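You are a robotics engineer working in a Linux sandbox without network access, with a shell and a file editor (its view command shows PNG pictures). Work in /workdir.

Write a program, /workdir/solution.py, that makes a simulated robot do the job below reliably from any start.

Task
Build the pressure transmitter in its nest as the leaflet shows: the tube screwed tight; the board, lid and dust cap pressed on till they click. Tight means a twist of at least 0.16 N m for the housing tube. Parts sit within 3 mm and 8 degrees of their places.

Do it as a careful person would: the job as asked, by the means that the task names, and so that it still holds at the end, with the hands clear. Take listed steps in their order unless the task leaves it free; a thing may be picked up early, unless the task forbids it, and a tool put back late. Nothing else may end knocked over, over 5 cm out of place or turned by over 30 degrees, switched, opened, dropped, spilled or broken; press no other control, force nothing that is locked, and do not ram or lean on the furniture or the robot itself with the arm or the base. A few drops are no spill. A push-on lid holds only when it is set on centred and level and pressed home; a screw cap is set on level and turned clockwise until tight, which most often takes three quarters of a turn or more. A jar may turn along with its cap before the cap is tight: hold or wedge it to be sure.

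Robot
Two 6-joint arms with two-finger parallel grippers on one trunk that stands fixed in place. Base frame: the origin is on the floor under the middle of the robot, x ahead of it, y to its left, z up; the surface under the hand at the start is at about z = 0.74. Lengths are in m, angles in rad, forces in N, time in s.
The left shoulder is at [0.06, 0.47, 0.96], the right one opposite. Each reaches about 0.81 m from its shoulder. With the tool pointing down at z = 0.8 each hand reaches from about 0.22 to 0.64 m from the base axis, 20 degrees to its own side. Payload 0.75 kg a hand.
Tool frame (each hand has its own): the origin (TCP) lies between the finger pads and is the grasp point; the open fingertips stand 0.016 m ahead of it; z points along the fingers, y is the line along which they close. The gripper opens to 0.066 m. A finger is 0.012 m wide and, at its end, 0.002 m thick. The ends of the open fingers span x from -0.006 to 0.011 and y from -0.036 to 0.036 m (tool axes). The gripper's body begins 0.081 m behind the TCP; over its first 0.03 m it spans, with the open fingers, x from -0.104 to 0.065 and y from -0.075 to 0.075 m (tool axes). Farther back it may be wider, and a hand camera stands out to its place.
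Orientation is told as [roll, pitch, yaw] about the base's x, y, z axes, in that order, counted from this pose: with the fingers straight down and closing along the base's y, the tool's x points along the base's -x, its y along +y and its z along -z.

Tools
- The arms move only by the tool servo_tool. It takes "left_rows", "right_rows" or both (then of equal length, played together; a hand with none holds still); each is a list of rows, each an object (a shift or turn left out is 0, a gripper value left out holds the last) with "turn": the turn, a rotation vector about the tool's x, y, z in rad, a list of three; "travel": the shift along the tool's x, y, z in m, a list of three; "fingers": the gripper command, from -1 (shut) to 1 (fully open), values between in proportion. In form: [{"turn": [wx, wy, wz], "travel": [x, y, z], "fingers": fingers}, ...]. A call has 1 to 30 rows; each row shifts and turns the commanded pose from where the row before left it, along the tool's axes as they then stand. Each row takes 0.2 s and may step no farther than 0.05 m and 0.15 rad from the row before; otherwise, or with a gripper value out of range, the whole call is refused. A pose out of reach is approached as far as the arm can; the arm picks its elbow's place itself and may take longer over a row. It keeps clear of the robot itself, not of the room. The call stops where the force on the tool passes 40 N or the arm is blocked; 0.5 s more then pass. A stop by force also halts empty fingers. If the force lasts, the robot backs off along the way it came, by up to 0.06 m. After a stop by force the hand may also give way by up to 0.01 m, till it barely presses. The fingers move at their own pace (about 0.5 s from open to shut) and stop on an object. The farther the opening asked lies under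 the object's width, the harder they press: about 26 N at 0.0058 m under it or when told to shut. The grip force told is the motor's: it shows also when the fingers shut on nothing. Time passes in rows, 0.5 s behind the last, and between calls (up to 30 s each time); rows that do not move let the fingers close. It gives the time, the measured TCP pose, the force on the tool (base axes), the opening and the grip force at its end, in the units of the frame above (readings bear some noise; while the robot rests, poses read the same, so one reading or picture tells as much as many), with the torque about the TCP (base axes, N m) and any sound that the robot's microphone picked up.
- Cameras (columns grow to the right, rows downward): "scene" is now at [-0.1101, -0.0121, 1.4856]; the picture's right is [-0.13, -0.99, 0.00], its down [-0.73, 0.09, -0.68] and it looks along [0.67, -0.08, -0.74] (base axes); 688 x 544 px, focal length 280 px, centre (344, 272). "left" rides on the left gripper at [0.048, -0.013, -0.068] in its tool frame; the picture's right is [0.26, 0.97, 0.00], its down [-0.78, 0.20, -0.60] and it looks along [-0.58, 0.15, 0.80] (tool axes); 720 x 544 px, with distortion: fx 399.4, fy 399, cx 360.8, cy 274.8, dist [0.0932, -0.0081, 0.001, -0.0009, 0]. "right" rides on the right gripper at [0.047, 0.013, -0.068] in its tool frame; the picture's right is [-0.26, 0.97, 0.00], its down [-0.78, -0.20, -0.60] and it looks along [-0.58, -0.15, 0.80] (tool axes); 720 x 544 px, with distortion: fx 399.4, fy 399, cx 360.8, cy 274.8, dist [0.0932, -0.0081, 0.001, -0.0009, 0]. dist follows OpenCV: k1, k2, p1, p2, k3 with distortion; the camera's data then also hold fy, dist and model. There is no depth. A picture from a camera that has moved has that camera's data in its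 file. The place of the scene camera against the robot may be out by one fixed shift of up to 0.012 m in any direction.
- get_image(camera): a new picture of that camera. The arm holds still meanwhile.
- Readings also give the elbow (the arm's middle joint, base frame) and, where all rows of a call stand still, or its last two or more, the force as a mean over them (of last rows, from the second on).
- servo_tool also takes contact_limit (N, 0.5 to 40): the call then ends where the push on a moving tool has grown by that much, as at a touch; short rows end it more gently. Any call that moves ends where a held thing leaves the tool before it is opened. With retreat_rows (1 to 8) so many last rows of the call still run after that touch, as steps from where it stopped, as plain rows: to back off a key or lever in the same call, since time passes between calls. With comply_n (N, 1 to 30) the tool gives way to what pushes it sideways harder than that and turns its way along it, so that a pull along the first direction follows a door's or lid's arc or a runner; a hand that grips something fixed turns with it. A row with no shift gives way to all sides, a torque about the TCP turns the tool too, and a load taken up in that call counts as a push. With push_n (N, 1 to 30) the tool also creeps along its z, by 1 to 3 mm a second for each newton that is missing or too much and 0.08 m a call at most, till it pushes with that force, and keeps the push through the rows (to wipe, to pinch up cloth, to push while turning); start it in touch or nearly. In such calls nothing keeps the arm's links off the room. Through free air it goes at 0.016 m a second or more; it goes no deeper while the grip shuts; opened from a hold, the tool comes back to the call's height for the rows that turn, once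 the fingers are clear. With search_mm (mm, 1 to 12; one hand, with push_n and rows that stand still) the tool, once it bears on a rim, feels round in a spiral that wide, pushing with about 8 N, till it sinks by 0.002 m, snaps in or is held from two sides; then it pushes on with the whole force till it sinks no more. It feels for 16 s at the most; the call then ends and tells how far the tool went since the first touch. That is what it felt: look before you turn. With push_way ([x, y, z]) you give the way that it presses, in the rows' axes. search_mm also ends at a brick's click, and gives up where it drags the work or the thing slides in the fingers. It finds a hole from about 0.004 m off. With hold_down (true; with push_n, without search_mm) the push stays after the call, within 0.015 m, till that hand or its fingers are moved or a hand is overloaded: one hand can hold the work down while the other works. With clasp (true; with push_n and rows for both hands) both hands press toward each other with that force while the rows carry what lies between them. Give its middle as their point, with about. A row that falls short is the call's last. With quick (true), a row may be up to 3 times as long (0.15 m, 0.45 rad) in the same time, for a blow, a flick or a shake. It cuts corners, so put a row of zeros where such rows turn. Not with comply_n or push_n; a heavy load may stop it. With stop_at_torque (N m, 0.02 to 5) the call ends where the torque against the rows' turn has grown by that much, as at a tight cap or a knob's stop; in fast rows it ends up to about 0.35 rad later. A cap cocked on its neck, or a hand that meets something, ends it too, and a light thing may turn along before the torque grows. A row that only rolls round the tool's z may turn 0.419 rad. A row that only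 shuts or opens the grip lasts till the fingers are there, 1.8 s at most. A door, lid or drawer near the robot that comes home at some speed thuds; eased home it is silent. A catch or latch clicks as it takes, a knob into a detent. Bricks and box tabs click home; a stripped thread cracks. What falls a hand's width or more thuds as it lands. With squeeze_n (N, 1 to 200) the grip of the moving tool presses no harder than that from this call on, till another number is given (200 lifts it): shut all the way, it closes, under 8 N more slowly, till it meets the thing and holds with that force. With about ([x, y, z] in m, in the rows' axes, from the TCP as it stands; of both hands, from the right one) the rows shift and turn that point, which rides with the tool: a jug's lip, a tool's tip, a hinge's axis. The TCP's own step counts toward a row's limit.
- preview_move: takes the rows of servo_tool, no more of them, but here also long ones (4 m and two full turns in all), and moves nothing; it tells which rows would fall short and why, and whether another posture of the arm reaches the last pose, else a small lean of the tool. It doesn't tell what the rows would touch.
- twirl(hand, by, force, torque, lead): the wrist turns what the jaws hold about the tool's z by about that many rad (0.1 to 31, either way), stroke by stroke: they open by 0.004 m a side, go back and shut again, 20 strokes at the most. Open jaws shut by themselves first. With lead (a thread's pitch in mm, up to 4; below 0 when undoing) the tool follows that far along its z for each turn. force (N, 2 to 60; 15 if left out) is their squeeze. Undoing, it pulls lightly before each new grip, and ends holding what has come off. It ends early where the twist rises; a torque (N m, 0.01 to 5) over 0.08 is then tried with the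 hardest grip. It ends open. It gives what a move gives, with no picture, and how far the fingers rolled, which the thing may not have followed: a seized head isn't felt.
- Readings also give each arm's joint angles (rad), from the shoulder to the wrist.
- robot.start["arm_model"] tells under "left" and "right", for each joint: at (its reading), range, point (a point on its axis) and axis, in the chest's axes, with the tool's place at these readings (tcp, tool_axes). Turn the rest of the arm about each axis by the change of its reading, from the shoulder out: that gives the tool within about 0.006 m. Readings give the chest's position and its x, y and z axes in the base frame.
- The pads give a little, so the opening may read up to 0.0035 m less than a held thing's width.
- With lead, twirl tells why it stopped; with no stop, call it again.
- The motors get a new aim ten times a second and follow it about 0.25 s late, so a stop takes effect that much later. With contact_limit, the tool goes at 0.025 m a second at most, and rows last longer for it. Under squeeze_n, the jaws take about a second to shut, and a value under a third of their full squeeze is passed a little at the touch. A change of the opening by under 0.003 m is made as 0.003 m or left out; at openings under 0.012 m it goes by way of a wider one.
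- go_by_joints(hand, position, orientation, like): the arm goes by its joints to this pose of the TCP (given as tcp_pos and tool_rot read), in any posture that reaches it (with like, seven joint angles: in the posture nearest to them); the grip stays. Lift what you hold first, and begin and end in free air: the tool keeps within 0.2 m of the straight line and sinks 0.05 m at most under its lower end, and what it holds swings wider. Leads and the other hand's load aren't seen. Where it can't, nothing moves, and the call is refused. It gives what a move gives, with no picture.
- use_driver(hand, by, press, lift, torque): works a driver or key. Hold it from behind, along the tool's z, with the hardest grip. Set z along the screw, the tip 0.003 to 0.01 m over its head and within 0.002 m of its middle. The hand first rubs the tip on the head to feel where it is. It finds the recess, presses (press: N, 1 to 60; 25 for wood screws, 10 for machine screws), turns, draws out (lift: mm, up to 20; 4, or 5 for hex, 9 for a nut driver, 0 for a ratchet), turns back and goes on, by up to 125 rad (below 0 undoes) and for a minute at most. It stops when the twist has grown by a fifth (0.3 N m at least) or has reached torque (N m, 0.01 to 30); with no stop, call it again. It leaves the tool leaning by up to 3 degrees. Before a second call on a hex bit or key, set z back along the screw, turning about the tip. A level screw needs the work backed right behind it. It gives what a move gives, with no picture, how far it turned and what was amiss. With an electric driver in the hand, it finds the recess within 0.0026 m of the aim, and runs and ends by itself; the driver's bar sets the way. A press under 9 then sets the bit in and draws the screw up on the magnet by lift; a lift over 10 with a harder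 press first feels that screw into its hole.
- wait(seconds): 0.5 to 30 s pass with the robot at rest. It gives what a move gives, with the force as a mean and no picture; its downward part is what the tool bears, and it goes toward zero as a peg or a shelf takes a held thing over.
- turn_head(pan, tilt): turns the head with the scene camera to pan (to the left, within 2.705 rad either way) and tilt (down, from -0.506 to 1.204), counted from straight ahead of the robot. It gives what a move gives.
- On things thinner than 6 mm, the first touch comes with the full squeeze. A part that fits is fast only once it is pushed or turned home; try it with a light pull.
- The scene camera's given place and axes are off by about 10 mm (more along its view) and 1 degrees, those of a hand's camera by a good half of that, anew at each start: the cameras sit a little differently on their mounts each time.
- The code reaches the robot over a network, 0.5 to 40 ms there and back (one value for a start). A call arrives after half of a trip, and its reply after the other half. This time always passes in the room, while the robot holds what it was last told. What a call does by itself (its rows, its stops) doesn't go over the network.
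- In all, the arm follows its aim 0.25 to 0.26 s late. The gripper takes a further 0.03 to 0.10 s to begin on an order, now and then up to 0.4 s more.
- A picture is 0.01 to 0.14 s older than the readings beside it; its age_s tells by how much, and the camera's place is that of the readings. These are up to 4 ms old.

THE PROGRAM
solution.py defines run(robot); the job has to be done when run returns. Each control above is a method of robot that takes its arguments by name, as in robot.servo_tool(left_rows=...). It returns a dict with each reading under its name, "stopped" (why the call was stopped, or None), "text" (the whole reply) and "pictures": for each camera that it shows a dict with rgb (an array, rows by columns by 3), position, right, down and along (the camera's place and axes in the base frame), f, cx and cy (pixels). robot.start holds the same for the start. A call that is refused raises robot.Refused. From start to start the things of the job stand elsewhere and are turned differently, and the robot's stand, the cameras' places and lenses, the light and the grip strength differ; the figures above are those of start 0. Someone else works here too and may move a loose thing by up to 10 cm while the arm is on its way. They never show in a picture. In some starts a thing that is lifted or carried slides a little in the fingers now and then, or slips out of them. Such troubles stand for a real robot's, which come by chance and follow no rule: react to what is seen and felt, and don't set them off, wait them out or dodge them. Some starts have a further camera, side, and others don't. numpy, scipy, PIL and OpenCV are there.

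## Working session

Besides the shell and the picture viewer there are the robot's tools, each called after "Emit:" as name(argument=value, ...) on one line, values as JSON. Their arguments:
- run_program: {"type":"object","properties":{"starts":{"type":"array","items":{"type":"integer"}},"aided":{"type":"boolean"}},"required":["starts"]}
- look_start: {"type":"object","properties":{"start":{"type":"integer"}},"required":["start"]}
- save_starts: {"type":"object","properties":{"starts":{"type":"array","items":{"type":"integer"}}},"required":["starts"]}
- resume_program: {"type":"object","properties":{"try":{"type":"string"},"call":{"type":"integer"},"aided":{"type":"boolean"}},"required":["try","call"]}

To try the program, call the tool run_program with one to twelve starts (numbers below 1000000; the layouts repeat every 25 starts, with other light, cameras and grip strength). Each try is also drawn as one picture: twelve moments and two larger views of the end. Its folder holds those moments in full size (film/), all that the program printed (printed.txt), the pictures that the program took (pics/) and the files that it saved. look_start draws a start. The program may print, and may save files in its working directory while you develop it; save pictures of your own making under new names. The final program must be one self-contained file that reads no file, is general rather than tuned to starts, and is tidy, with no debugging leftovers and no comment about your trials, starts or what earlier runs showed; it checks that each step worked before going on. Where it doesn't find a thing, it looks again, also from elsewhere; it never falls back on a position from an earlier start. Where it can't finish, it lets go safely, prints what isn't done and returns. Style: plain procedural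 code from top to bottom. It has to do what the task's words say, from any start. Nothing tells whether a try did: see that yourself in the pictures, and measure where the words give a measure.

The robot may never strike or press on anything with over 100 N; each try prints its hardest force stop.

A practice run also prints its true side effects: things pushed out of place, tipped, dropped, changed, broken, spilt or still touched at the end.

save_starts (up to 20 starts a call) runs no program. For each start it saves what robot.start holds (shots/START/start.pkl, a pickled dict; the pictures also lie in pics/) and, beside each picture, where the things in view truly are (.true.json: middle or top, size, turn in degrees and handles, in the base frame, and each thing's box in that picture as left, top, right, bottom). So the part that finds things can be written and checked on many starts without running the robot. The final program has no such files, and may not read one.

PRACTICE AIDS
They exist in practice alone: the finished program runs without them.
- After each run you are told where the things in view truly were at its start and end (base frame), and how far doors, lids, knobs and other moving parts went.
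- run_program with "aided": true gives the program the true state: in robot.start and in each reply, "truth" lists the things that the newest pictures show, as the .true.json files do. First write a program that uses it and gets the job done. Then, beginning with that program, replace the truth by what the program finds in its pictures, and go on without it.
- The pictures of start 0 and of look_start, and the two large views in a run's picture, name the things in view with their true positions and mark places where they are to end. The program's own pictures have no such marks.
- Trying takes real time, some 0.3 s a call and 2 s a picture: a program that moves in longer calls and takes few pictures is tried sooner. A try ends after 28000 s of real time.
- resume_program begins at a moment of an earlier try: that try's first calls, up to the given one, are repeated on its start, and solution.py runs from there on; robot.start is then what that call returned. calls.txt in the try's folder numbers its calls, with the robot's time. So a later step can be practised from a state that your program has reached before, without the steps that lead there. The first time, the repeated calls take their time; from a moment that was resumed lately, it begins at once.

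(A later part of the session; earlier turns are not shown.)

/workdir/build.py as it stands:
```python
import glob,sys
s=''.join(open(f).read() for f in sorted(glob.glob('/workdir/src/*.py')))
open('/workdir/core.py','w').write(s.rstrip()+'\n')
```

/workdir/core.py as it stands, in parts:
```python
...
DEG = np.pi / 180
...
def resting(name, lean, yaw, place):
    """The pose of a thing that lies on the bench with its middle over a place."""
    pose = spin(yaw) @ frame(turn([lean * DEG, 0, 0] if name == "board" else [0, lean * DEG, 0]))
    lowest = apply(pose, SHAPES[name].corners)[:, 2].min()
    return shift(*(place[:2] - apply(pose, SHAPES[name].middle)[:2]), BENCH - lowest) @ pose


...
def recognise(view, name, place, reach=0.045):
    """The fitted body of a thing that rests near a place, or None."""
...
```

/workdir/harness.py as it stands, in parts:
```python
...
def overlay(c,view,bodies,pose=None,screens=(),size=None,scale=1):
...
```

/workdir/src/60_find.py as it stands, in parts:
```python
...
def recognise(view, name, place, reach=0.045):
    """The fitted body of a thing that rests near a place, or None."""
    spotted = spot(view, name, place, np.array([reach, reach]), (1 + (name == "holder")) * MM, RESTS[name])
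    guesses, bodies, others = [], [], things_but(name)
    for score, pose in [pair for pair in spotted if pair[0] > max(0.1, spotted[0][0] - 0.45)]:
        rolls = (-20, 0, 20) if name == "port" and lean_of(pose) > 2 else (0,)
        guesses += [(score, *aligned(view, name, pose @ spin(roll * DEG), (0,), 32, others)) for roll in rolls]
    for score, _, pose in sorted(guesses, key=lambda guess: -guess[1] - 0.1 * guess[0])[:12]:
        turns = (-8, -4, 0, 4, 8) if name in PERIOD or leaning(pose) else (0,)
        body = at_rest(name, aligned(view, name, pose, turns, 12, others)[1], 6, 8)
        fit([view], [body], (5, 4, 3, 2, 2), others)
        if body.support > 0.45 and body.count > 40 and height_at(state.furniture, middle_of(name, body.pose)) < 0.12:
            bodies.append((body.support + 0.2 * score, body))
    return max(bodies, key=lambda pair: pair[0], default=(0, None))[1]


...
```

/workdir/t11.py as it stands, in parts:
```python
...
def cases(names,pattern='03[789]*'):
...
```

```bash
cd /workdir && cat src/80_handle.py src/82_insert.py src/85_screw.py src/90_run.py
```

```text
# ---------------------------------------------------------------- picking up and setting down

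def nearest_turn(name, goal, pose):
    """The goal, turned about its axis as near to a pose as the part's symmetry allows."""
    turned = change_of(inverse(goal) @ pose)[5]
    return goal @ spin(turned - (wrap(turned, PERIOD[name] * DEG) if name in PERIOD else 0))


def top_of(name):
    return apply(state.things[name], SHAPES[name].corners)[:, 2].max()


def resight(view, name):
    """Measures a resting part again from close by. Tells whether it is still there."""
    if name in state.on_holder:
        holder = sought([view], unknown("holder", state.things["holder"], (3, 3, 2, 0.4, 0.4, 2)), things_but("holder"))
        if holder.support < 0.5:
            return False
        state.things["holder"] = holder.pose
        for rider in state.on_holder:
            state.things[rider] = holder.pose @ ON_HOLDER[rider]
        body = unknown(name, state.things[name], (0.7, 0.7, 0.3, 1, 1, 1.5))
        fit([view], [body], (4, 3, 2, 2), things_but(name))
    else:
        pose = state.things[name]
        if on_bench(name):
            pose = shift(z=BENCH - apply(pose, SHAPES[name].corners)[:, 2].min()) @ pose
        pose = aligned(view, name, pose, (0,), 16, things_but(name))[1]
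        body = sought([view], at_rest(name, pose, 2, 3), things_but(name))
    if body.support < 0.35 or body.count < 30:
        return False
    state.things[name] = body.pose
    return True


def check_hold(hand):
    if abs(opening(hand) - state.gripped[hand]) > max(2.5 * MM, 0.25 * state.gripped[hand]):
        raise Lost


def held_pose(hand):
    return tool_pose(hand) @ state.held[hand][1]


def pick(hand, name, grip):
    """Measures a part from above and from close by, takes it with a grip and lifts it."""
    def above():
        tool = state.things[name] @ grip
        return shift(z=top_of(name) + 12 * MM - apply(tool, PINCH)[2]) @ tool

    def clear(tool, width):
        return reachable(hand, tool) and headroom(heights, tool, hand_points(width), 5 * MM) > 4 * MM

    width, heights = width_of(name, grip), height_map((name,))
    wide = min(OPEN, width + 0.036)
    wide = wide if clear(above(), wide) else width + GAP
    start = next((tool for tool in (above() @ shift(z=-0.035), shift(z=0.02) @ above()) if clear(tool, wide)), above())
    park(OTHER[hand])
    set_fingers(hand, wide)
    if not (travel(hand, start) and resight(look(hand), name)
            and glide(hand, above(), 0.01) and resight(look(hand), name)):
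        raise Lost
    set_fingers(hand, width + GAP)
    goal = state.things[name] @ grip
    if not (settle(hand, above()) and glide(hand, shift(z=2 * MM) @ goal, 0.008)
            and settle(hand, goal, within=0.5 * MM)):
        raise Lost
    set_fingers(hand, 0, PARTS[name].squeeze)
    if not -4.5 * MM < opening(hand) - width < 2 * MM:
        raise Lost
    tool = tool_pose(hand)
    in_tool = inverse(tool) @ state.things.pop(name)
    in_tool[1, 3] -= apply(in_tool, [0, 0, PARTS[name].height])[1]
    state.held[hand], state.gripped[hand] = (name, in_tool), opening(hand)
    state.on_holder.discard(name)
    glide(hand, shift(z=0.03) @ tool, 0.006)
    check_hold(hand)


def carry(hand, pose):
    if not travel(hand, pose @ inverse(state.held[hand][1])):
        raise Stuck(f"there is no free way for the {state.held[hand][0]}")
    check_hold(hand)


def lower(hand, goal, near):
    """Lowers the held part along the upright through a goal pose till it is there, or is held up near it, or clicks.

    Where it is held up higher, it is pushed lightly and moved round in a spiral. Returns the height that is left.
    """
    name, in_tool = state.held[hand]
    foot, tool = in_tool[:3, 3], goal @ inverse(in_tool)
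    left = lowest = -miss_of(hand, tool, foot)[2]
    clicks, stalls, known = state.clicks, 0, state.lag_change[hand]
    while left > -1.5 * MM * (PARTS[name].stop == 0) + 0.4 * MM and state.clicks == clicks:
        if stalls >= (3 if left < near else 13):
            break
        aside = np.interp(stalls, (2, 3, 12), (0, 0.8 * MM, 2.5 * MM))
        step = shift(aside * np.cos(1.4 * stalls), aside * np.sin(1.4 * stalls), left - 2 * MM)
        if not inch(hand, step @ tool, foot, np.interp(stalls, (0, 1, 2, 12), (0, 0, 2, 5)), stalls == 0):
            break
        left = -miss_of(hand, tool, foot)[2]
        if left < lowest - 0.5 * MM:
            lowest, stalls, known = left, 0, state.lag_change[hand]
        else:
            stalls += 1
            if stalls == 2:
                state.lag_change[hand] = known
    check_hold(hand)
    return left


def let_go(hand):
    """Opens the fingers and draws them up, clear of what they held."""
    name, lift = None, 0.04
    if hand in state.held:
        name = state.held[hand][0]
        state.things[name] = held_pose(hand)
        lift = max(top_of(name) + 15 * MM - apply(tool_pose(hand), PINCH)[2], 0.02)
        del state.held[hand]
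    set_fingers(hand, min(OPEN, opening(hand) + GAP))
    glide(hand, raised(hand, tool_pose(hand), lift), 0.008)


def set_down(hand, goal):
    carry(hand, shift(z=0.03) @ goal)
    glide(hand, shift(z=8 * MM) @ goal @ inverse(state.held[hand][1]), 0.008)
    lower(hand, shift(z=-3 * MM) @ goal, 9 * MM)
    bear(hand, 0.5)
    let_go(hand)

# ---------------------------------------------------------------- building the stack

def watch(worker, point):
    """Brings the other hand's camera to where it sees a point past the working hand."""
    hand, tool = OTHER[worker], tool_pose(worker)
    fingers = finger_poses(tool, opening(worker))
    points = point + block((-1, 1), (-1, 1), (-1, 0.3)) * 8 * MM
    across = np.arctan2(tool[1, 0], tool[0, 0]) - bearing(hand, point)

    def sees(pose):
        eye = (pose @ state.mount[hand])[:3, 3]
        screens = [("finger", finger) for finger in fingers] + things_but("nest", *state.built)
        return np.any([hidden(name, place, eye, points) for name, place in screens], 0).mean() < 0.2

    swivel = np.clip(wrap(across, np.pi) / DEG, -15, 15)
    return (go_to_see(hand, point, 0.08, 32, swivel, floor=0.03, sees=sees)
            or go_to_see(hand, point, 0.08, 32, swivel, floor=0.03))


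def fit_stack(views, body):
    """Fits a part together with the nest and the parts in it, which tie the cameras to each other."""
    shown = [name for name in state.built if name != body.name]
    stack = [unknown(name, state.things[name], (0.25, 0.25, 0.2, 0.01, 0.01, 1)) for name in shown]
    stack.append(unknown("nest", state.things["nest"], FIXED))
    around = things_but("nest", body.name, *shown)
    cameras = fit(views, stack, (6, 4, 3), around + [(body.name, body.pose)], (0.8, 0.25))
    views = [SimpleNamespace(**{**vars(view), "pose": camera.pose}) for view, camera in zip(views, cameras)]
    body = sought(views, body, things_but(body.name))
    fit(views, [body] + stack, (3, 2, 2), around, (0.4, 0.12))
    for member in stack[:-1]:
        state.things[member.name] = member.pose
    return body


def gauge(hand):
    """Measures the held part against the stack with both cameras, and notes how it sits in the fingers."""
    name, in_tool = state.held[hand]
    views = [look(hand), look(OTHER[hand])]
    tool = views[0].tool
    axes = tool @ shift(*apply(in_tool, [0, 0, PARTS[name].height]))
    for spread in ((1.5, 0.5, 2, 1, 4, 1), (4, 1, 5, 3, 10, 3)):
        body = fit_stack(views, unknown(name, tool @ in_tool, spread, axes))
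        if body.support > 0.45:
            state.held[hand] = name, inverse(tool) @ body.pose
            return True
    return False


def aim_of(hand, lift):
    """The pose that the held part is to have this far above its seat."""
    name = state.held[hand][0]
    return nearest_turn(name, shift(z=lift) @ seat_of(name), held_pose(hand))


def line_up(hand):
    """Holds the part just clear of the stack, correcting by the cameras till it hangs straight over its seat."""
    name, seen = state.held[hand][0], gauge(hand)
    for _ in range(4):
        in_tool = state.held[hand][1]
        settle(hand, aim_of(hand, PARTS[name].entry + 3 * MM) @ inverse(in_tool), in_tool[:3, 3])
        check_hold(hand)
        seen = gauge(hand) or seen
        miss = change_of(inverse(aim_of(hand, 0)) @ held_pose(hand))
        if np.linalg.norm(miss[:2]) < 0.8 * MM and np.linalg.norm(miss[3:]) < 1.5 * DEG:
            break
    return seen


def press(hand, strongest):
    """Bears down harder and harder till something clicks or the fingers slide, steering against any drift."""
    clicks, start, joints = state.clicks, tool_pose(hand), read_joints(hand)
    rates = jacobian(hand, joints, apply(start, PINCH))
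    aim = aim_for(hand, joints, np.array([0, 1, 0, 0, 0, 0]))
    for push in range(4, strongest + 1, 2):
        miss = miss_of(hand, start, PINCH)
        if state.clicks > clicks or miss[2] > 4 * MM or np.linalg.norm(miss[:2]) > 5 * MM:
            break
        aim += 0.7 * np.linalg.solve(rates, miss * [1, 1, 0, 1, 1, 1])
        if not play(hand, [aim + give(hand, joints, -push * UP)] * 3):
            break


def press_with_tips(hand, name):
    """Sets the shut fingertips on the top of a part and presses it home."""
    top = apply(state.things[name], [0, 0, SHAPES[name].corners[:, 2].max()])
    poses = np.array([slanted(bearing(hand, top), slant * DEG, top) @ shift(*-PINCH) @ shift(z=-1.5 * MM)
                      for slant in range(0, 50, 4)])
    tool = poses[strain(hand, poses).argmin()]
    park(OTHER[hand])
    set_fingers(hand, 0)
    if travel(hand, shift(z=0.015) @ tool) and settle(hand, shift(z=3 * MM) @ tool):
        for depth in (-1, 0.5, 2):
            inch(hand, shift(z=-depth * MM) @ tool, PINCH, learn=False)
        press(hand, 32)
        bear(hand, 1)
    glide(hand, raised(hand, tool_pose(hand), 0.03), 0.008)


def insert(hand, goal):
    """Carries the held part over its seat, lines it up, lowers it and presses it if it has to click."""
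    name, clicks = state.held[hand][0], state.clicks
    wanted = PARTS[name]
    carry(hand, shift(z=wanted.entry + 0.014) @ goal)
    if not watch(hand, goal[:3, 3] + min(0.06, wanted.entry + 5 * MM) * UP):
        raise Stuck(f"the other hand cannot watch the {name}")
    for _ in range(3):
        if not line_up(hand):
            break
        left = lower(hand, aim_of(hand, wanted.stop), wanted.near if wanted.clicks else 1.5 * MM)
        if left > wanted.near and gauge(hand):
            left = (held_pose(hand) - aim_of(hand, wanted.stop))[2, 3]
        if left < wanted.near or state.clicks > clicks:
            if wanted.clicks and state.clicks == clicks:
                press(hand, round(0.8 * min(wanted.squeeze, 30)))
            if name != "gasket":
                bear(hand, 1)
            return let_go(hand)
        glide(hand, shift(z=wanted.entry + 6 * MM - left - wanted.stop) @ tool_pose(hand), 0.006)
    raise Lost


def inspect(name, rough):
    """Looks for a part on the stack with both cameras, and notes its pose if it is there."""
    state.things[name] = rough
    point = middle_of(name) - 0.015 * UP
    for hand in sorted(HANDS, key=lambda hand: np.linalg.norm(tool_pose(hand)[:3, 3] - point)):
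        go_to_see(hand, point, 0.09, 30, floor=0.03)
    views = [look(hand) for hand in HANDS]
    for spread in ((1, 1, 2, 2, 2, 2), (4, 4, 5, 8, 8, 8)):
        body = fit_stack(views, unknown(name, rough, spread))
        if body.support > 0.45 and body.count > 40:
            state.things[name] = body.pose
            return True
    return False


def seated(name, lift=0.0):
    """Whether a part is on its seat, or this far above it."""
    miss = change_of(inverse(nearest_turn(name, shift(z=lift) @ seat_of(name), state.things[name])) @ state.things[name])
    slack = 1.8 if name == "gasket" else 1
    return (np.linalg.norm(miss[:2]) < 2.3 * MM * slack and abs(miss[2]) < 1.6 * MM * slack
            and np.linalg.norm(miss[3:5]) < 4 * DEG * slack ** 2 and abs(miss[5]) < 4.5 * DEG)


def note_built(name):
    """Counts a part to the stack, upright and at the height of its seat."""
    pose = spin(yaw_of(state.things[name]))
    pose[:3, 3] = *middle_of(name)[:2], seat_of(name)[2, 3]
    state.things[name] = pose
    state.built.append(name)

# ---------------------------------------------------------------- screwing

TIGHT = 0.3


def plan_strokes():
    """The hand and the tool poses of one clockwise stroke about the tube's axis."""
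    top, best = apply(seat_of("tube"), [0, 0, 0.066]), (np.inf, None, None)
    heights = height_map(("tube", *state.built))
    for hand, half, slant in itertools.product(HANDS, (70, 60, 45, 30), range(0, 50, 4)):
        poses = np.array([slanted(bearing(hand, top) + angle * DEG, slant * DEG, top) @ shift(*-PINCH)
                          for angle in range(half, -half - 1, -5)])
        cost = strain(hand, poses).mean() + 40 / half
        if cost < best[0] and headroom(heights, poses, hand_points(0.052), 10 * MM).min() > 5 * MM:
            best = cost, hand, poses
    if best[1] is None:
        raise Stuck("neither hand can turn the tube")
    return best[1:]


def twist(hand):
    """The clockwise torque with which the wrist turns the fingers."""
    return np.dot(state.reply[hand + "_torque"], -tool_pose(hand)[:3, 2])


def is_tight(hand):
    """Twists at a standstill and tells whether the tube bears that."""
    for _ in range(4):
        before = tool_pose(hand)
        bear(hand, 4, 1.5 * TIGHT)
        if twist(hand) > TIGHT and abs(change_of(tool_pose(hand) @ inverse(before))[5]) < 2 * DEG:
            return True
    return False


def screw_tube():
    """Turns the tube stroke by stroke, bearing down on it, till it is tight."""
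    hand, poses = plan_strokes()
    goals = [motor_joints(hand, pose) for pose in poses]
    aims = [aim_for(hand, goal, goal - last) + give(hand, goal, -3 * UP) for last, goal in zip(goals, goals[1:])]
    park(OTHER[hand])
    set_fingers(hand, 0.052)
    if not (travel(hand, raised(hand, poses[0], 0.035)) and glide(hand, poses[0], 0.008)):
        raise Stuck("there is no free way to the tube")
    tight = False
    for _ in range(int(6 * 72 / len(aims))):
        settle(hand, poses[0], within=1.5 * MM, tries=5)
        set_fingers(hand, 0)
        if abs(opening(hand) - PARTS["tube"].width) > 4 * MM:
            break
        tight = not play(hand, aims + aims[-1:], stop_at_torque=0.25) and is_tight(hand)
        if tight:
            bear(hand, 2)
            break
        set_fingers(hand, 0.052)
        turned = np.abs(np.array(goals) - read_joints(hand)).sum(1).argmin()
        follow(hand, goals[turned::-3] + goals[:1])
    let_go(hand)
    return tight

# ---------------------------------------------------------------- the job

def begin(robot):
    """Clears the scene camera's view, finds the nest and calibrates both arms on it."""
    vars(state).update(
        robot=robot, reply=robot.start, clicks=0, on_holder=set(ON_HOLDER), things={}, built=[], held={}, gripped={},
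        aim={}, seat={}, sightings=[], scene_shift=np.zeros(3), errors={hand: np.zeros(18) for hand in HANDS},
        lag_change={hand: np.zeros((2, 6)) for hand in HANDS},
        mount={hand: inverse(read_pose(robot.start, hand)) @ view_of(robot.start["pictures"][hand]).pose
               for hand in HANDS})
    for hand in HANDS:
        state.aim[hand] = read_joints(hand)
        swing(hand, parking(hand))
    for pan, tilt in ((0, 0.95), (0.25, 0.85), (-0.25, 0.85)):
        robot.turn_head(pan=pan, tilt=tilt)
        view = survey()
        score, rough = spot_in_scene(view, "nest", [0])[0]
        if score > 0.5:
            break
    else:
        raise Stuck("the nest was not found")
    state.things["nest"] = rough @ spin(np.pi * (np.sin(yaw_of(rough)) > 0))
    map_furniture(view)
    for hand in HANDS:
        calibrate(hand)
    refine_calibration()
    state.sightings.clear()
    state.scene_shift = (state.things["nest"] - rough)[:3, 3] * [1, 1, 0]
    map_furniture(survey())


def locate(name, last):
    """Finds a part that is not in the fingers: on the stack, on the holder, where it was last, or anywhere else."""
    if np.linalg.norm((last - seat_of(name))[:2, 3]) < 0.04:
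        seat = nearest_turn(name, shift(z=PARTS[name].stop * (name == "tube")) @ seat_of(name), last)
        if inspect(name, seat):
            return
    state.things.pop(name, None)
    if name in ON_HOLDER:
        state.on_holder.add(name)
        if resight(examine("holder", state.things["holder"]) or find("holder"), name):
            return
        state.on_holder.discard(name)
        del state.things[name]
    if not examine(name, resting(name, RESTS[name][0], 0, middle_of(name, last))):
        find(name)


def empty(hand):
    """Sets down what a hand still holds, on a free place of the mat, and opens the hand."""
    if hand in state.held and abs(opening(hand) - state.gripped[hand]) < 0.25 * state.gripped[hand]:
        name, pose = state.held[hand][0], held_pose(hand)
        lean = min({0, *RESTS[name]}, key=lambda rest: abs(rest * DEG - lean_of(pose)))
        rests = np.array([resting(name, lean, yaw * DEG, place) for place in free_places(name)
                          for yaw in range(0, 360, 15)])
        try:
            return set_down(hand, rests[strain(hand, rests @ inverse(state.held[hand][1])).argmin()])
        except Lost:
            pass
    let_go(hand)


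def fasten(name, hand, clicks):
    """Finishes a part that is on the stack. Tells whether it is home."""
    if name == "tube":
        on_thread = seated(name, PARTS[name].stop) or seated(name, PARTS[name].stop / 2) or seated(name)
        return on_thread and screw_tube() and inspect(name, seat_of(name)) and seated(name)
    if PARTS[name].clicks and (seated(name) or seated(name, 2.5 * MM)):
        for _ in range(2):
            if state.clicks == clicks:
                press_with_tips(hand, name)
                inspect(name, state.things[name])
        return state.clicks > clicks
    return seated(name)


def mount(name):
    """Brings a part onto the stack and checks it there; if it is lost or sits badly, it is taken up again."""
    for _ in range(12):
        check_bench()
        move, clicks = plan(name), state.clicks
        try:
            pick(move.hand, move.name, move.grip)
            (set_down if move.relay else insert)(move.hand, move.goal)
        except Lost:
            empty(move.hand)
        locate(move.name, state.things[move.name])
        if move.name == name and fasten(name, move.hand, clicks):
            return note_built(name)
    raise Stuck(f"the {name} would not go home")


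def run(robot):
    try:
        begin(robot)
        take_stock()
        for name in PARTS:
            mount(name)
    except (Stuck, robot.Refused) as reason:
        print(f"Stopped: {reason}. Not done: {', '.join(name for name in PARTS if name not in state.built)}.")
        for hand in list(state.held):
            empty(hand)
    park(*HANDS)
```

```bash
cd /workdir && cat full.py harness.py t10.py t11.py t3.py summ.py ed.py pic.py
```

```text
import sys; sys.path.insert(0,'/workdir')
import core as c, harness as H, traceback, time, shutil
def run(robot):
    shutil.copy('/workdir/core.py','core_used.py')
    r=H.Logged(robot);c.state.robot=r;t=time.time()
    H.instrument(c);H.trace(c,*H.ALL)
    try: c.run(r)
    except Exception: H.log(traceback.format_exc());traceback.print_exc()
    H.log('END',c.state.built,r.n,'calls',round(time.time()-t),'s; clock',c.state.reply['clock'])
"""Development harness: logs replies for replay, draws fits, keeps checkpoints."""
import pickle, cv2, numpy as np, sys, time, os, zlib
np.set_printoptions(precision=2,suppress=True,linewidth=220)
class Logged:
    def __init__(s,robot,n=0):
        s.robot=robot;s.start=robot.start;s.Refused=robot.Refused;s.n=n;s.f=open('replies.pkl','wb');s.truth={}
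        s.keep('start',{},robot.start)
    def keep(s,name,kw,r):
        if isinstance(r,dict) and 'pictures' in r and name not in('get_image','start'): r={k:v for k,v in r.items() if k!='pictures'}
        pickle.dump((name,kw,r,),s.f);s.f.flush()
        if isinstance(r,dict):
            t=r.get('truth') or []
            for x in (t['things'] if isinstance(t,dict) else t): s.truth[x['name']]=x
    def __getattr__(s,name):
        def call(**kw):
            s.n+=1
            try: r=getattr(s.robot,name)(**kw)
            except s.Refused as e:
                s.keep(name,kw,str(e));print('REFUSED',name,e);raise
            s.keep(name,kw,r)
            if isinstance(r,dict) and 'heard:' in r.get('text',''): log(s.n,'HEARD',r['text'].partition('heard:')[2].split('\n')[0])
            return r
        return call
def load(path):
    out=[];f=open(path,'rb')
    while True:
        try: out.append(pickle.load(f))
        except EOFError: return out
class Replay:
    class Refused(Exception): pass
        s.log=load(path);s.start=s.log[0][2];s.i=0
    def __getattr__(s,name):
        def call(**kw):
            s.i+=1
            if s.i>=len(s.log): raise SystemExit('end of log')
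            n,k,r=s.log[s.i]
            if n!=name: raise SystemExit(f'replay differs at {s.i}: {n} vs {name}')
            if isinstance(r,str): raise s.Refused(r)
            return r
        return call
def overlay(c,view,bodies,pose=None,screens=(),size=None,scale=1):
    from types import SimpleNamespace
    v=SimpleNamespace(**vars(view));v.pose=view.pose if pose is None else pose
    im=v.rgb[...,::-1].copy();x0=y0=0
    if size:
        m=c.pixels_of(v,c.middle_of(*bodies[0]));x0=int(np.clip(m[0]-size/2,0,im.shape[1]-size));y0=int(np.clip(m[1]-size/2,0,im.shape[0]-size));im=im[y0:y0+size,x0:x0+size]
    im=cv2.resize(im,None,fx=scale,fy=scale,interpolation=cv2.INTER_CUBIC)
    for i,(n,p) in enumerate(bodies):
        pts,ways=c.outline(v,n,p,[b for j,b in enumerate(bodies) if j!=i]+list(screens),4)
        if not len(pts): continue
        px,ac=c.edge_pixels(v,pts,ways);off,cl=c.snap(v,px,ac,2)
        for q,o,k in zip(px,off,cl):
            q=((q-[x0,y0]+.5)*scale-.5).round().astype(int);cv2.circle(im,(int(q[0]),int(q[1])),1 if scale>1 else 0,(0,255,255) if k>.1 and abs(o)<1 else (255,0,255),-1)
    return im[::-1,::-1].copy()
def instrument(c):
    fit=c.fit;os.makedirs('fits',exist_ok=True)
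    def drawn(views,bodies,*a,**k):
        cams=fit(views,bodies,*a,**k);drawn.n+=1
        if getattr(c.state,'quiet',False) or sys._getframe(1).f_code.co_name=='sought' or (sys._getframe(1).f_code.co_name=='fit_stack' and a[0][0]==6) or sys._getframe(1).f_code.co_name=='place_camera': return cams
        ims=[overlay(c,v,[(b.name,b.pose) for b in bodies],cam.pose,k.get('screens',()),320,2) for v,cam in zip(views,cams)]
        im=np.hstack(ims);cv2.putText(im,' '.join(f'{b.name} {b.support:.2f}/{b.count}' for b in bodies),(5,20),0,.6,(0,255,255),2)
        cv2.imwrite(f'fits/{c.state.robot.n:04d}_{drawn.n:03d}_{bodies[0].name}.jpg',im);return cams
    drawn.n=0;c.fit=drawn
    sought=c.sought
    def shown(views,body,screens):
        b=sought(views,body,screens);drawn.n+=1
        if sys._getframe(1).f_code.co_name!='fit_stack':
            im=np.hstack([overlay(c,v,[(b.name,b.pose)],None,screens,320,2) for v in views]);cv2.putText(im,f'{b.name} {b.support:.2f}/{b.count}',(5,20),0,.6,(0,255,255),2)
            cv2.imwrite(f'fits/{c.state.robot.n:04d}_{drawn.n:03d}_{b.name}.jpg',im)
        return b
    c.sought=shown
def checkpoint(c,tag):
    d={k:v for k,v in vars(c.state).items() if k!='robot'};d['sightings']=[type(v)(**{k:x for k,x in vars(v).items() if k in('hand','joints','seen_from','white')}) for v in d['sightings']];d['reply']={k:v for k,v in d['reply'].items() if k!='pictures'}
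    pickle.dump((c.state.robot.n,d),open(f'ck_{tag}.pkl','wb'));log(f'== checkpoint {tag} after call {c.state.robot.n}')
def restore(c,robot,path):
    n,d=pickle.load(open(path,'rb'));vars(c.state).update(d);c.state.robot=Logged(robot,n)
NAMES={'pressure port':'port','sealing gasket':'gasket','measuring cell':'cell','board carrier':'carrier','circuit board':'board','housing tube':'tube','connector lid':'lid','dust cap':'cap','parts holder':'holder','transmitter leaflet':'leaflet'}
LOG=None
def log(*a):
    global LOG
    if LOG is None: LOG=open('log.txt','w')
    print(*a,file=LOG,flush=True)
def compare(c,truth,out=print):
    for t in truth.values():
        n=NAMES.get(t['name'])
        if n in c.state.things:
            p=c.state.things[n];lean=np.degrees(c.lean_of(p));yaw=np.degrees(c.yaw_of(p) if lean<45 else np.arctan2(p[1,2],p[0,2]))
            per=360 if lean>45 else c.PERIOD.get(n,1e-9)
            out(f"{n:8s}",np.array(t['centre']),(c.middle_of(n)-t['centre'])*1000,'lean %.1f/%s'%(lean,t['tilt']),'dyaw %.1f'%c.wrap(yaw-t['yaw'],per))

def rel(c,nm,pose):
    return (c.change_of(c.inverse(c.nearest_turn(nm,c.seat_of(nm),pose))@pose)*1000).round(1)
def truth_of(c,nm):
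    for k,t in c.state.robot.truth.items():
        if NAMES.get(k)==nm: return f"TRUE {(np.array(t['centre'])*1000).round().astype(int)} yaw {t['yaw']} tilt {t['tilt']}"
    return ''
def trace(c,*names):
    for n in names:
        def wrap(f,n):
            def g(*a,**k):
                st=c.state;h=a[0] if a and isinstance(a[0],str) and a[0] in c.HANDS else None;x='';n0=st.robot.n
                try: r=f(*a,**k)
                except (c.Lost,c.Stuck) as e:
                    log(st.robot.n,n,h or '','RAISED',repr(e),f'w{c.opening(h)*1000:.1f}' if h else '');raise
                if n=='settle': x=f"{st.robot.n-n0} calls {(c.miss_of(a[0],a[1],a[2] if len(a)>2 else c.PINCH)*1000).round(1)}"
                if n=='inch': x=f"{(c.miss_of(a[0],a[1],a[2])*1000).round(1)} z{c.apply(c.tool_pose(h),a[2])[2]*1000:.1f} push {a[3] if len(a)>3 else 0:.0f} F{st.reply[h+'_wrist_force']} w{c.opening(h)*1000:.1f}"
                if n=='bear': x=f"{a[1:]} z{c.apply(c.tool_pose(h),c.PINCH)*1000} F{st.reply[h+'_wrist_force']} twist {c.twist(h):.2f} w{c.opening(h)*1000:.1f}"
                if n=='lower': x=f"{st.robot.n-n0} calls left {r*1000:.1f}";
                if n=='gauge':
                    nm=st.held[h][0];x=f"rel {rel(c,nm,c.held_pose(h))} intool {c.apply(st.held[h][1],[0,0,c.PARTS[nm].height])*1000} axis {(st.held[h][1][:3,2]*1000).round()} sup {st.support:.2f}"
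                if n=='fit_stack': st.support=r.support;return r
                if n=='inspect': x=f"{a[0]} rel {rel(c,a[0],st.things[a[0]])} sup {st.support:.2f} {truth_of(c,a[0])}"
                if n=='set_fingers':
                    if a[1]>0: return r
                    x=f"-> {c.opening(h)*1000:.1f} {st.reply[h+'_gripper_force']}N"
                if n in('resight','examine','find'):
                    nm=a[1] if n=='resight' else a[0];x=f"{nm} {bool(r)} "+(f"{c.middle_of(nm)*1000} lean {np.degrees(c.lean_of(st.things[nm])):.0f} " if nm in st.things else '')+truth_of(c,nm)
                if n=='plan': x=f"{r.name} cost {r.cost:.2f} {r.hand} relay {r.relay} q {c.solve_joints(r.hand,st.things[r.name]@r.grip)} {c.solve_joints(r.hand,r.goal@r.grip)}"
                if n in('travel','glide','play') and r: return r
                if n=='play': x=st.reply['stopped'][:110]
                if n in('fasten','note_built'): x=a[0]
                log(st.robot.n,n,h or '',r if isinstance(r,(bool,np.bool_)) and n!='resight' else '',x)
                if n=='note_built': checkpoint(c,a[0])
                if n=='take_stock': compare(c,st.robot.truth,log);checkpoint(c,'stock')
                return r
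            return g
        setattr(c,n,wrap(getattr(c,n),n))
ALL='inch settle bear lower gauge fit_stack inspect set_fingers resight examine find plan travel glide play watch pick line_up insert set_down empty press_with_tips is_tight screw_tube fasten note_built take_stock'.split()
def tv(c,r,name):
    r.get_image(camera='scene')
    for k,t in r.truth.items():
        if NAMES.get(k) in name: log('TRUTH',k,t['centre'],t['yaw'],t['tilt'],t.get('foot_top_z'))
import os;os.environ['OPENBLAS_NUM_THREADS']='1'
import core as c, harness as H, numpy as np, pickle,sys
from core import *
n,d=pickle.load(open(sys.argv[1],'rb'));vars(state).update(d)
name='port';start=state.things[name]
print(start[:3,:3].round(2), {k:(middle_of(k)*1000).round() for k in state.things})
grips,own=grips_of(name,True)
for hand in HANDS:
    cost=grip_costs(hand,name,start[None],grips)[0]
    able=np.isfinite(cost);print(hand,able.sum())
    ax=np.degrees(np.arccos(-grips[able][:,2,2]));print(' angle tool/-axis',np.unique(ax.round()))
    rests=np.array([resting(name,0,yaw*DEG,place) for place in free_places(name) for yaw in range(0,360,30)])
    if able.any():
        cc=grip_costs(hand,name,rests,grips[able]);print(' upright feasible',np.isfinite(cc).sum(),cc.min())
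print(free_places(name))
"""offline test of recognise on collected views: t11.py names [glob]"""
import os;os.environ['OPENBLAS_NUM_THREADS']='1'
import core as c, harness as H, numpy as np, pickle,sys,glob,time,cv2
from core import *
cv2.setNumThreads(1)
def fat(d):
    v=SimpleNamespace(**d);v.image=cv2.GaussianBlur(v.rgb.astype(np.float32),(0,0),0.7);soft=cv2.GaussianBlur(v.image,(0,0),1.0)
    v.slopes=(cv2.Sobel(soft,-1,1,0)/8,cv2.Sobel(soft,-1,0,1)/8);return v
def cases(names,pattern='03[789]*'):
    for d in sorted(glob.glob(f'runs/{pattern}/views.pkl')):
        run=d.split('/')[1];n,st=pickle.load(open(f'runs/{run}/ck_begin.pkl','rb'));sv,out=pickle.load(open(d,'rb'))
        for k,(name,point,v,T) in enumerate(out):
            if name not in names: continue
            vars(state).update(st);state.things={'nest':st['things']['nest']}
            for o in LOOSE:
                if o!=name and o in T: state.things[o]=resting(o,T[o]['tilt'],(T[o]['yaw']-90*(o=='tube'))*DEG,np.array(T[o]['centre'])+[.006,0,0])
            yield run,k,name,point,fat(v),T[name]
if __name__=='__main__':
  for run,k,name,point,v,t in cases(sys.argv[1].split(','),*sys.argv[2:]):
    t0=time.time();b=recognise(v,name,point)
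    if not b: print(run,k,name,'NONE',t['centre'],t['tilt']);continue
    p=b.pose;lean=np.degrees(lean_of(p));yaw=np.degrees(yaw_of(p) if lean<45 else np.arctan2(p[1,2],p[0,2]))
    d=(middle_of(name,p)-t['centre'])*1000;dy=wrap(yaw-t['yaw'],360 if lean>45 else PERIOD.get(name,1e-9))
    bad=np.linalg.norm(d[:2])>20 or abs(lean-t['tilt'])>8 or (abs(dy)>8 and not(name=='port' and lean>45))
    print(run,k,name,'BAD' if bad else 'ok',d.round(),f"lean {lean:.0f}/{t['tilt']} dyaw {dy:.0f} sup {b.support:.2f}/{b.count} {time.time()-t0:.1f}s",getattr(b,'note',''),flush=True)
import os;os.environ['OPENBLAS_NUM_THREADS']='1'
import core as c, harness as H, numpy as np, json, glob, time, sys, resource
from core import state,DEG
nests=json.load(open('nests.json'))
def world(s):
    T={}
    for f in glob.glob(f'shots/{s}/pics/*.true.json'):
        j=json.load(open(f));j=j['things'] if isinstance(j,dict) else j
        for t in j: T[H.NAMES.get(t['name'])]=t
    vars(state).update(things={},built=[],held={},errors={h:np.zeros(18) for h in c.HANDS},furniture=np.zeros(c.MAP_SIZE,np.float32),on_holder=set(c.ON_HOLDER))
    state.things['nest']=c.resting('nest',0,-np.pi/2,np.array(nests[str(s)]))
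    for n in c.LOOSE:
        T.setdefault(n,dict(tilt=0,yaw=0,centre=[.35,.4 if n in('port','cell') else -.4,0]))
        if n in T: state.things[n]=c.resting(n,90.6 if n=='tube' else T[n]['tilt'],T[n]['yaw']*DEG,np.array(T[n]['centre']))
    for n in c.ON_HOLDER:
        if 'holder' in state.things: state.things[n]=state.things['holder']@c.ON_HOLDER[n]
    if 'leaflet' in T:
        t=T['leaflet'];p=c.shift(*t['centre'][:2])@c.spin(t['yaw']*DEG)
        for d,h in ((-.05,.08),(-.02,.16),(0,.27)): c.cv2.fillConvexPoly(state.furniture,c.cv2.convexHull(((c.apply(p,c.block((-.19,.19),(d,.08),(0,)))[:,:2]-c.MAP_CORNER)/c.CELL).astype(np.int32)[:,::-1].copy()),h)
def go(name):
    out=name
    for k in range(6):
        try: m=c.plan(name)
        except c.Stuck: return out+' NOGRIP'
        t=state.things[m.name]@m.grip
        out+=f" {m.name*(m.name!=name)}:{m.hand[0]}{m.cost:.0f}"+(f"[tilt {np.degrees(np.arcsin(t[2,1])):.0f}]" if abs(t[2,1])>.1 else '')+(f">relay{np.degrees(c.lean_of(m.goal)):.0f}" if m.relay else '')
        state.things[m.name]=m.goal
        if not m.relay: return out
    return out+' LOOP'
if __name__=='__main__':
  for s in map(int,sys.argv[1:]):
    world(s);t=time.time();out=[]
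    for name in c.PARTS:
        if name in state.things: out.append(go(name))
        state.things[name]=c.seat_of(name);state.built.append(name)
    try: h,p=c.plan_strokes();out.append(f'screw {h[0]} {len(p)}')
    except c.Stuck: out.append('NOSCREW')
    print(s,' | '.join(out),f'{time.time()-t:.0f}s {resource.getrusage(0).ru_maxrss//1024}MB',flush=True)
import sys,glob,re
for d in sorted(sum([glob.glob(f'/workdir/runs/{a}') for a in sys.argv[1:]],[]),key=lambda x:(x.split('_')[0],int(x.split('start')[-1]))):
    try: L=open(d+'/log.txt').read().split('\n')
    except FileNotFoundError: continue
    print('##',d.split('/')[-1]);seen=set()
    for l in L:
        w=l.split()
        if len(w)<2 or w[1]=='inch': continue
        odd=('RAISED' in l and w[1] not in('play','travel','glide','inch','settle','bear','line_up','lower')) or (' False' in l.replace('relay False','') and 'torque grew' not in l) or 'relay True' in l or w[1] in('press_with_tips','find') or w[0]=='END' or 'Error' in l
        if w[1]=='lower' and 'left' in w[3:] and float(w[-1])>2.5: odd=True
        if w[1]=='plan' and w[2]!='RAISED' and float(w[4])>12: odd=True
        if w[1]=='examine' and 'TRUE' in l and ' True [' in l:
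            a=[[float(x) for x in m.split()] for m in re.findall(r'\[([^\]]*)\]',l)]
            if max(abs(x-y) for x,y in zip(*a))>15: odd=True
        m=re.search(r'lean [\d.]+/\S+ dyaw (\S+)',l)
        if m and abs(float(m[1]))>5: odd=True
        if odd: print('  ',l[:170])
def sub(p,*pairs):
    p='/workdir/'+p;s=open(p).read()
    for a,b in zip(pairs[::2],pairs[1::2]):
        assert a in s,(p,a)
        s=s.replace(a,b)
    open(p,'w').write(s)
"""pic.py cols size scale run:call[:x:y]... -> v/a.png (hand pictures turned by 180 degrees)"""
import sys,cv2,numpy as np,pickle
def fetch(run,call):
    f=open(f'/workdir/runs/{run}/replies.pkl','rb')
    for i in range(call+1): n,k,r=pickle.load(f)
    return k['camera'],r['pictures'][k['camera']],r
if __name__=='__main__':
    cols,w,s=int(sys.argv[1]),int(sys.argv[2]),float(sys.argv[3]);ims=[]
    for a in sys.argv[4:]:
        a=a.split(':');cam,p,_=fetch(a[0],int(a[1]));im=p['rgb'][...,::-1]
        if cam!='scene': im=im[::-1,::-1]
        x,y=(int(a[2]),int(a[3])) if len(a)>2 else (360,270)
        if w:
            im=cv2.copyMakeBorder(np.ascontiguousarray(im),300,300,300,300,cv2.BORDER_CONSTANT)[300+y-w//2:300+y+w//2,300+x-w//2:300+x+w//2]
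        else: im=cv2.copyMakeBorder(np.ascontiguousarray(im),0,0,0,720-im.shape[1],cv2.BORDER_CONSTANT)
        im=cv2.resize(im,None,fx=s,fy=s,interpolation=cv2.INTER_CUBIC)
        cv2.putText(im,':'.join(a[:2]),(5,18),0,0.6,(0,255,255),2);ims.append(im)
    while len(ims)%cols: ims.append(ims[0]*0)
    cv2.imwrite('v/a.png',np.vstack([np.hstack(ims[i:i+cols]) for i in range(0,len(ims),cols)]))
```

```bash
cd /workdir && time python3 t11.py tube,holder,lid,cell,carrier,cap 2>&1 | tail -40
```

```text
038_start36 3 cell ok [10.  2. -1.] lean 0/0 dyaw -0 sup 0.99/138 0.0s 
038_start36 4 holder ok [11.  0. -1.] lean 0/0 dyaw 1 sup 0.90/637 1.3s 
038_start36 5 carrier ok [11.  2.  0.] lean 0/0 dyaw -0 sup 0.90/168 0.6s 
038_start36 6 lid ok [11.  1. -1.] lean 0/0 dyaw 0 sup 0.95/121 0.1s 
038_start36 7 cap ok [11.  0. -0.] lean 0/0 dyaw 0 sup 0.98/47 0.0s 
038_start36 8 tube NONE [0.368, -0.139, 0.761] 91
038_start36 9 tube ok [11.  2. -3.] lean 90/91 dyaw 1 sup 0.77/393 1.5s 
038_start36 10 tube ok [11.  1. -2.] lean 91/91 dyaw 1 sup 0.80/314 1.5s 
038_start37 3 holder ok [-0. -3. -1.] lean 1/0 dyaw -0 sup 0.91/611 2.1s 
038_start37 4 cell ok [-0. -3. -1.] lean 0/0 dyaw -0 sup 0.99/138 0.1s 
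038_start37 5 carrier ok [-3. -4.  0.] lean 0/0 dyaw -1 sup 0.88/181 0.7s 
038_start37 6 tube ok [-2. -6. -2.] lean 90/91 dyaw 0 sup 0.94/194 1.1s 
038_start37 7 tube ok [-3. -5. -1.] lean 89/91 dyaw 2 sup 0.82/329 1.1s 
038_start37 8 tube ok [-1. -6. -2.] lean 91/91 dyaw 0 sup 0.92/319 1.2s 
038_start37 9 lid ok [-3. -6. -1.] lean 0/0 dyaw -0 sup 0.96/129 0.1s 
038_start37 10 cap ok [-4. -4. -0.] lean 0/0 dyaw 0 sup 0.98/49 0.0s 
038_start38 0 holder ok [13. -8. -0.] lean 0/0 dyaw -1 sup 0.87/483 2.2s 
038_start38 1 carrier ok [ 9. -6.  0.] lean 0/0 dyaw -1 sup 0.91/160 0.7s 
038_start38 2 cell ok [11. -8. -1.] lean 0/0 dyaw -0 sup 0.99/114 0.1s 
038_start38 3 cap ok [  8. -11.  -0.] lean 0/0 dyaw -0 sup 0.98/42 0.0s 
038_start38 4 tube ok [ 8. -6. -2.] lean 91/91 dyaw -1 sup 0.88/226 1.3s 
038_start38 5 tube ok [ 7. -6. -2.] lean 91/91 dyaw -1 sup 0.80/384 1.7s 
038_start38 6 tube ok [ 8. -6. -2.] lean 91/91 dyaw -2 sup 0.88/290 1.4s 
038_start38 10 lid ok [  5. -11.  -0.] lean 0/0 dyaw 0 sup 0.97/117 0.1s 
038_start39 0 holder ok [13.  1. -1.] lean 0/0 dyaw 1 sup 0.86/538 2.1s 
038_start39 1 cap ok [13.  2. -0.] lean 0/0 dyaw -0 sup 1.00/43 0.0s 
038_start39 2 tube ok [16.  2. -1.] lean 90/91 dyaw 1 sup 0.72/313 1.5s 
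038_start39 3 tube ok [16.  2. -1.] lean 90/91 dyaw 1 sup 0.74/311 1.6s 
038_start39 4 tube ok [16.  1. -1.] lean 90/91 dyaw 1 sup 0.73/315 1.2s 
038_start39 8 cell ok [14.  2. -1.] lean 0/0 dyaw 0 sup 1.00/117 0.1s 
038_start39 9 carrier ok [14.  0.  0.] lean 0/0 dyaw -2 sup 0.89/142 0.6s 
038_start39 10 lid ok [14.  2.  0.] lean 0/0 dyaw 0 sup 0.97/121 0.1s 
038_start45 0 holder ok [ 6. -4. -1.] lean 0/0 dyaw -1 sup 0.87/660 2.1s 
038_start45 4 carrier ok [ 3. -3.  0.] lean 0/0 dyaw -1 sup 0.93/171 0.7s 
038_start45 5 tube ok [ 5. -3. -1.] lean 91/91 dyaw -0 sup 0.84/304 1.2s 
038_start45 6 tube ok [ 4. -3. -2.] lean 92/91 dyaw -0 sup 0.79/323 1.2s 
038_start45 7 tube ok [ 4. -3. -1.] lean 91/91 dyaw -1 sup 0.89/315 2.5s 
038_start45 8 cell ok [ 3. -6. -1.] lean 0/0 dyaw 0 sup 0.99/130 0.1s 
038_start45 9 lid ok [ 3. -5. -0.] lean 0/0 dyaw 0 sup 0.97/117 0.1s 
038_start45 10 cap ok [ 1. -5. -0.] lean 0/0 dyaw 0 sup 1.00/45 0.0s 
real	1m50.572s
user	1m41.898s
sys	0m0.799s
```

```bash
cd /workdir && sed -i 's/body.support > 0.45 and body.count > 40 and height_at/body.support > 0.5 and body.count > 25 and height_at/' src/60_find.py && python3 build.py && python3 t11.py tube > /tmp/tube.txt 2>&1; cat /tmp/tube.txt | awk '{print $1,$2,$4,$(NF-5),$(NF-3),$(NF-1)}' | column -c 200; cat collect.py
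```

```text
import sys; sys.path.insert(0,'/workdir')
import core as c, harness as H, numpy as np, pickle, traceback
from core import *
def slim(v): return {k:x for k,x in vars(v).items() if k in('rgb','pose','focal','centre','dist','fingers','hand','tool','width')}
def run(robot):
    r=H.Logged(robot);r.keep0=r.keep;c.begin(r);r.get_image(camera='scene');out=[]
    T={H.NAMES.get(k):t for k,t in r.truth.items()};sv=survey();H.checkpoint(c,'begin')
    for name in LOOSE:
        cand=candidates(sv,name)
        if cand: state.things[name]=cand[0]
        H.log(name,[(middle_of(name,p)*1000).round().tolist() for p in cand],T.get(name,{}).get('centre'))
    for name in sorted(LOOSE,key=lambda n:-T[n]['centre'][1] if n in T else 0):
        if name not in T: H.log('no truth',name);continue
        point=np.array(T[name]['centre'])+np.r_[np.random.default_rng().normal(size=2)*0.008+[0.005,0],0];hand=nearer_hand(point);park(OTHER[hand])
        for wish in ((0.09,0,0),(0.09,-10,40),(0.09,10,-40))[:3 if name in('port','tube') else 1]:
            if go_to_see(hand,point,*wish,floor=CLUTTER):
                v=look(hand);out.append((name,point,slim(v),{H.NAMES.get(k):t for k,t in r.truth.items()}))
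    pickle.dump((slim(sv),out),open('views.pkl','wb'));H.log('END')bash: column: command not found
```

```bash
cd /workdir && cat /tmp/tube.txt | cut -c5-100
```

```text
start25 8 tube ok [ 5.  0. -2.] lean 90/91 dyaw 0 sup 0.80/355 1.2s 
start25 9 tube ok [ 4. -0. -2.] lean 90/91 dyaw 0 sup 0.72/392 1.1s 
start25 10 tube ok [ 4.  0. -1.] lean 90/91 dyaw 1 sup 0.75/335 1.5s 
start26 8 tube ok [-2. -2. -1.] lean 91/91 dyaw -1 sup 0.60/183 1.2s 
start26 9 tube ok [ 5.  0. -3.] lean 90/91 dyaw 0 sup 0.93/187 0.9s 
start26 10 tube ok [ 5. -0. -2.] lean 90/91 dyaw -0 sup 0.79/303 1.2s 
start27 6 tube ok [11.  2. -1.] lean 91/91 dyaw 1 sup 0.78/319 1.0s 
start27 7 tube ok [11.  3. -1.] lean 91/91 dyaw 1 sup 0.78/188 1.1s 
start27 8 tube ok [11.  2. -2.] lean 91/91 dyaw 1 sup 0.71/326 1.0s 
start28 6 tube ok [ 5.  3. -2.] lean 90/91 dyaw 1 sup 0.76/337 0.9s 
start28 7 tube ok [ 3.  3. -2.] lean 91/91 dyaw 1 sup 0.74/364 0.9s 
start28 8 tube ok [ 4.  3. -2.] lean 90/91 dyaw 1 sup 0.70/343 1.1s 
start29 6 tube ok [ 9. -3. -2.] lean 91/91 dyaw 0 sup 0.81/332 1.0s 
start29 7 tube ok [ 8. -2. -2.] lean 90/91 dyaw 0 sup 0.90/225 1.1s 
start29 8 tube ok [ 9. -4. -2.] lean 90/91 dyaw -0 sup 0.74/343 1.4s 
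start30 6 tube ok [ 4. -0. -3.] lean 91/91 dyaw -0 sup 0.77/308 1.2s 
start30 7 tube ok [ 3. -0. -1.] lean 92/91 dyaw -0 sup 0.62/348 1.7s 
start30 8 tube ok [ 3. -0. -2.] lean 91/91 dyaw -1 sup 0.69/203 1.4s 
start31 8 tube NONE [0.436, -0.182, 0.761] 91
start31 9 tube ok [ 2.  1. -3.] lean 91/91 dyaw -0 sup 0.76/338 1.1s 
start31 10 tube ok [ 1.  2. -1.] lean 92/91 dyaw 0 sup 0.71/325 1.3s 
start32 6 tube ok [ 7. -2. -2.] lean 90/91 dyaw -0 sup 0.78/322 1.0s 
start32 7 tube ok [ 8. -1. -2.] lean 90/91 dyaw -1 sup 0.76/322 0.9s 
start32 8 tube ok [ 7. -2. -1.] lean 91/91 dyaw -1 sup 0.87/167 1.2s 
start33 7 tube ok [ -1. -10.  -1.] lean 91/91 dyaw -1 sup 0.82/225 0.9s 
start33 8 tube NONE [0.541, -0.104, 0.761] 91
start33 9 tube ok [  1. -11.  -3.] lean 90/91 dyaw -1 sup 0.81/343 1.3s 
start34 6 tube ok [ 4. -2. -1.] lean 91/91 dyaw 0 sup 0.92/204 1.2s 
start34 7 tube ok [ 4. -2. -1.] lean 91/91 dyaw -0 sup 0.85/260 1.1s 
start34 8 tube ok [ 5. -3. -1.] lean 91/91 dyaw 0 sup 0.89/318 1.3s 
start35 7 tube ok [ 2.  6. -2.] lean 91/91 dyaw 1 sup 0.86/295 1.2s 
start35 8 tube BAD [ 1.  6. -1.] lean 91/91 dyaw 91 sup 0.74/306 1.4s 
start35 9 tube BAD [ 2.  7. -2.] lean 91/91 dyaw 91 sup 0.89/246 1.2s 
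start36 8 tube NONE [0.368, -0.139, 0.761] 91
start36 9 tube ok [11.  2. -3.] lean 90/91 dyaw 1 sup 0.77/393 1.4s 
start36 10 tube ok [11.  1. -2.] lean 91/91 dyaw 1 sup 0.80/314 1.4s 
start37 6 tube ok [-2. -6. -2.] lean 90/91 dyaw 0 sup 0.94/194 1.1s 
start37 7 tube ok [-3. -5. -1.] lean 89/91 dyaw 2 sup 0.82/329 1.1s 
start37 8 tube ok [-1. -6. -2.] lean 91/91 dyaw 0 sup 0.92/319 1.2s 
start38 4 tube ok [ 8. -6. -2.] lean 91/91 dyaw -1 sup 0.88/226 1.2s 
start38 5 tube ok [ 7. -6. -2.] lean 91/91 dyaw -1 sup 0.80/384 1.5s 
start38 6 tube ok [ 8. -6. -2.] lean 91/91 dyaw -2 sup 0.88/290 1.3s 
start39 2 tube ok [16.  2. -1.] lean 90/91 dyaw 1 sup 0.72/313 1.3s 
start39 3 tube ok [16.  2. -1.] lean 90/91 dyaw 1 sup 0.74/311 1.4s 
start39 4 tube ok [16.  1. -1.] lean 90/91 dyaw 1 sup 0.73/315 1.2s 
start45 5 tube ok [ 5. -3. -1.] lean 91/91 dyaw -0 sup 0.84/304 1.3s 
start45 6 tube ok [ 4. -3. -2.] lean 92/91 dyaw -0 sup 0.79/323 1.2s 
start45 7 tube ok [ 4. -3. -1.] lean 91/91 dyaw -1 sup 0.89/315 1.5s 
```

```bash
cd /workdir && cat > t12.py <<'EOF'
import t11,sys,cv2,numpy as np,harness as H,core as c,pickle
from core import *
want={('038_start35',7),('038_start35',8),('038_start35',9),('037_start31',8),('038_start31',8),('037_start33',8),('038_start33',8),('038_start36',8)}
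ims=[]
for run,k,name,point,v,t in t11.cases(['tube']):
    if (run,k) not in want: continue
    b=recognise(v,name,point)
    im=H.overlay(c,v,[('tube',b.pose if b else resting('tube',90.6,t['yaw']*DEG,point))],None,(),300,1.5)
    cv2.putText(im,f'{run} {k} {bool(b)}',(5,18),0,.6,(0,255,255),2);ims.append(im)
while len(ims)%3: ims.append(ims[0]*0)
cv2.imwrite('v/a.png',np.vstack([np.hstack(ims[i:i+3]) for i in range(0,len(ims),3)]))
EOF
python3 t12.py
```

```text
(no output)
```

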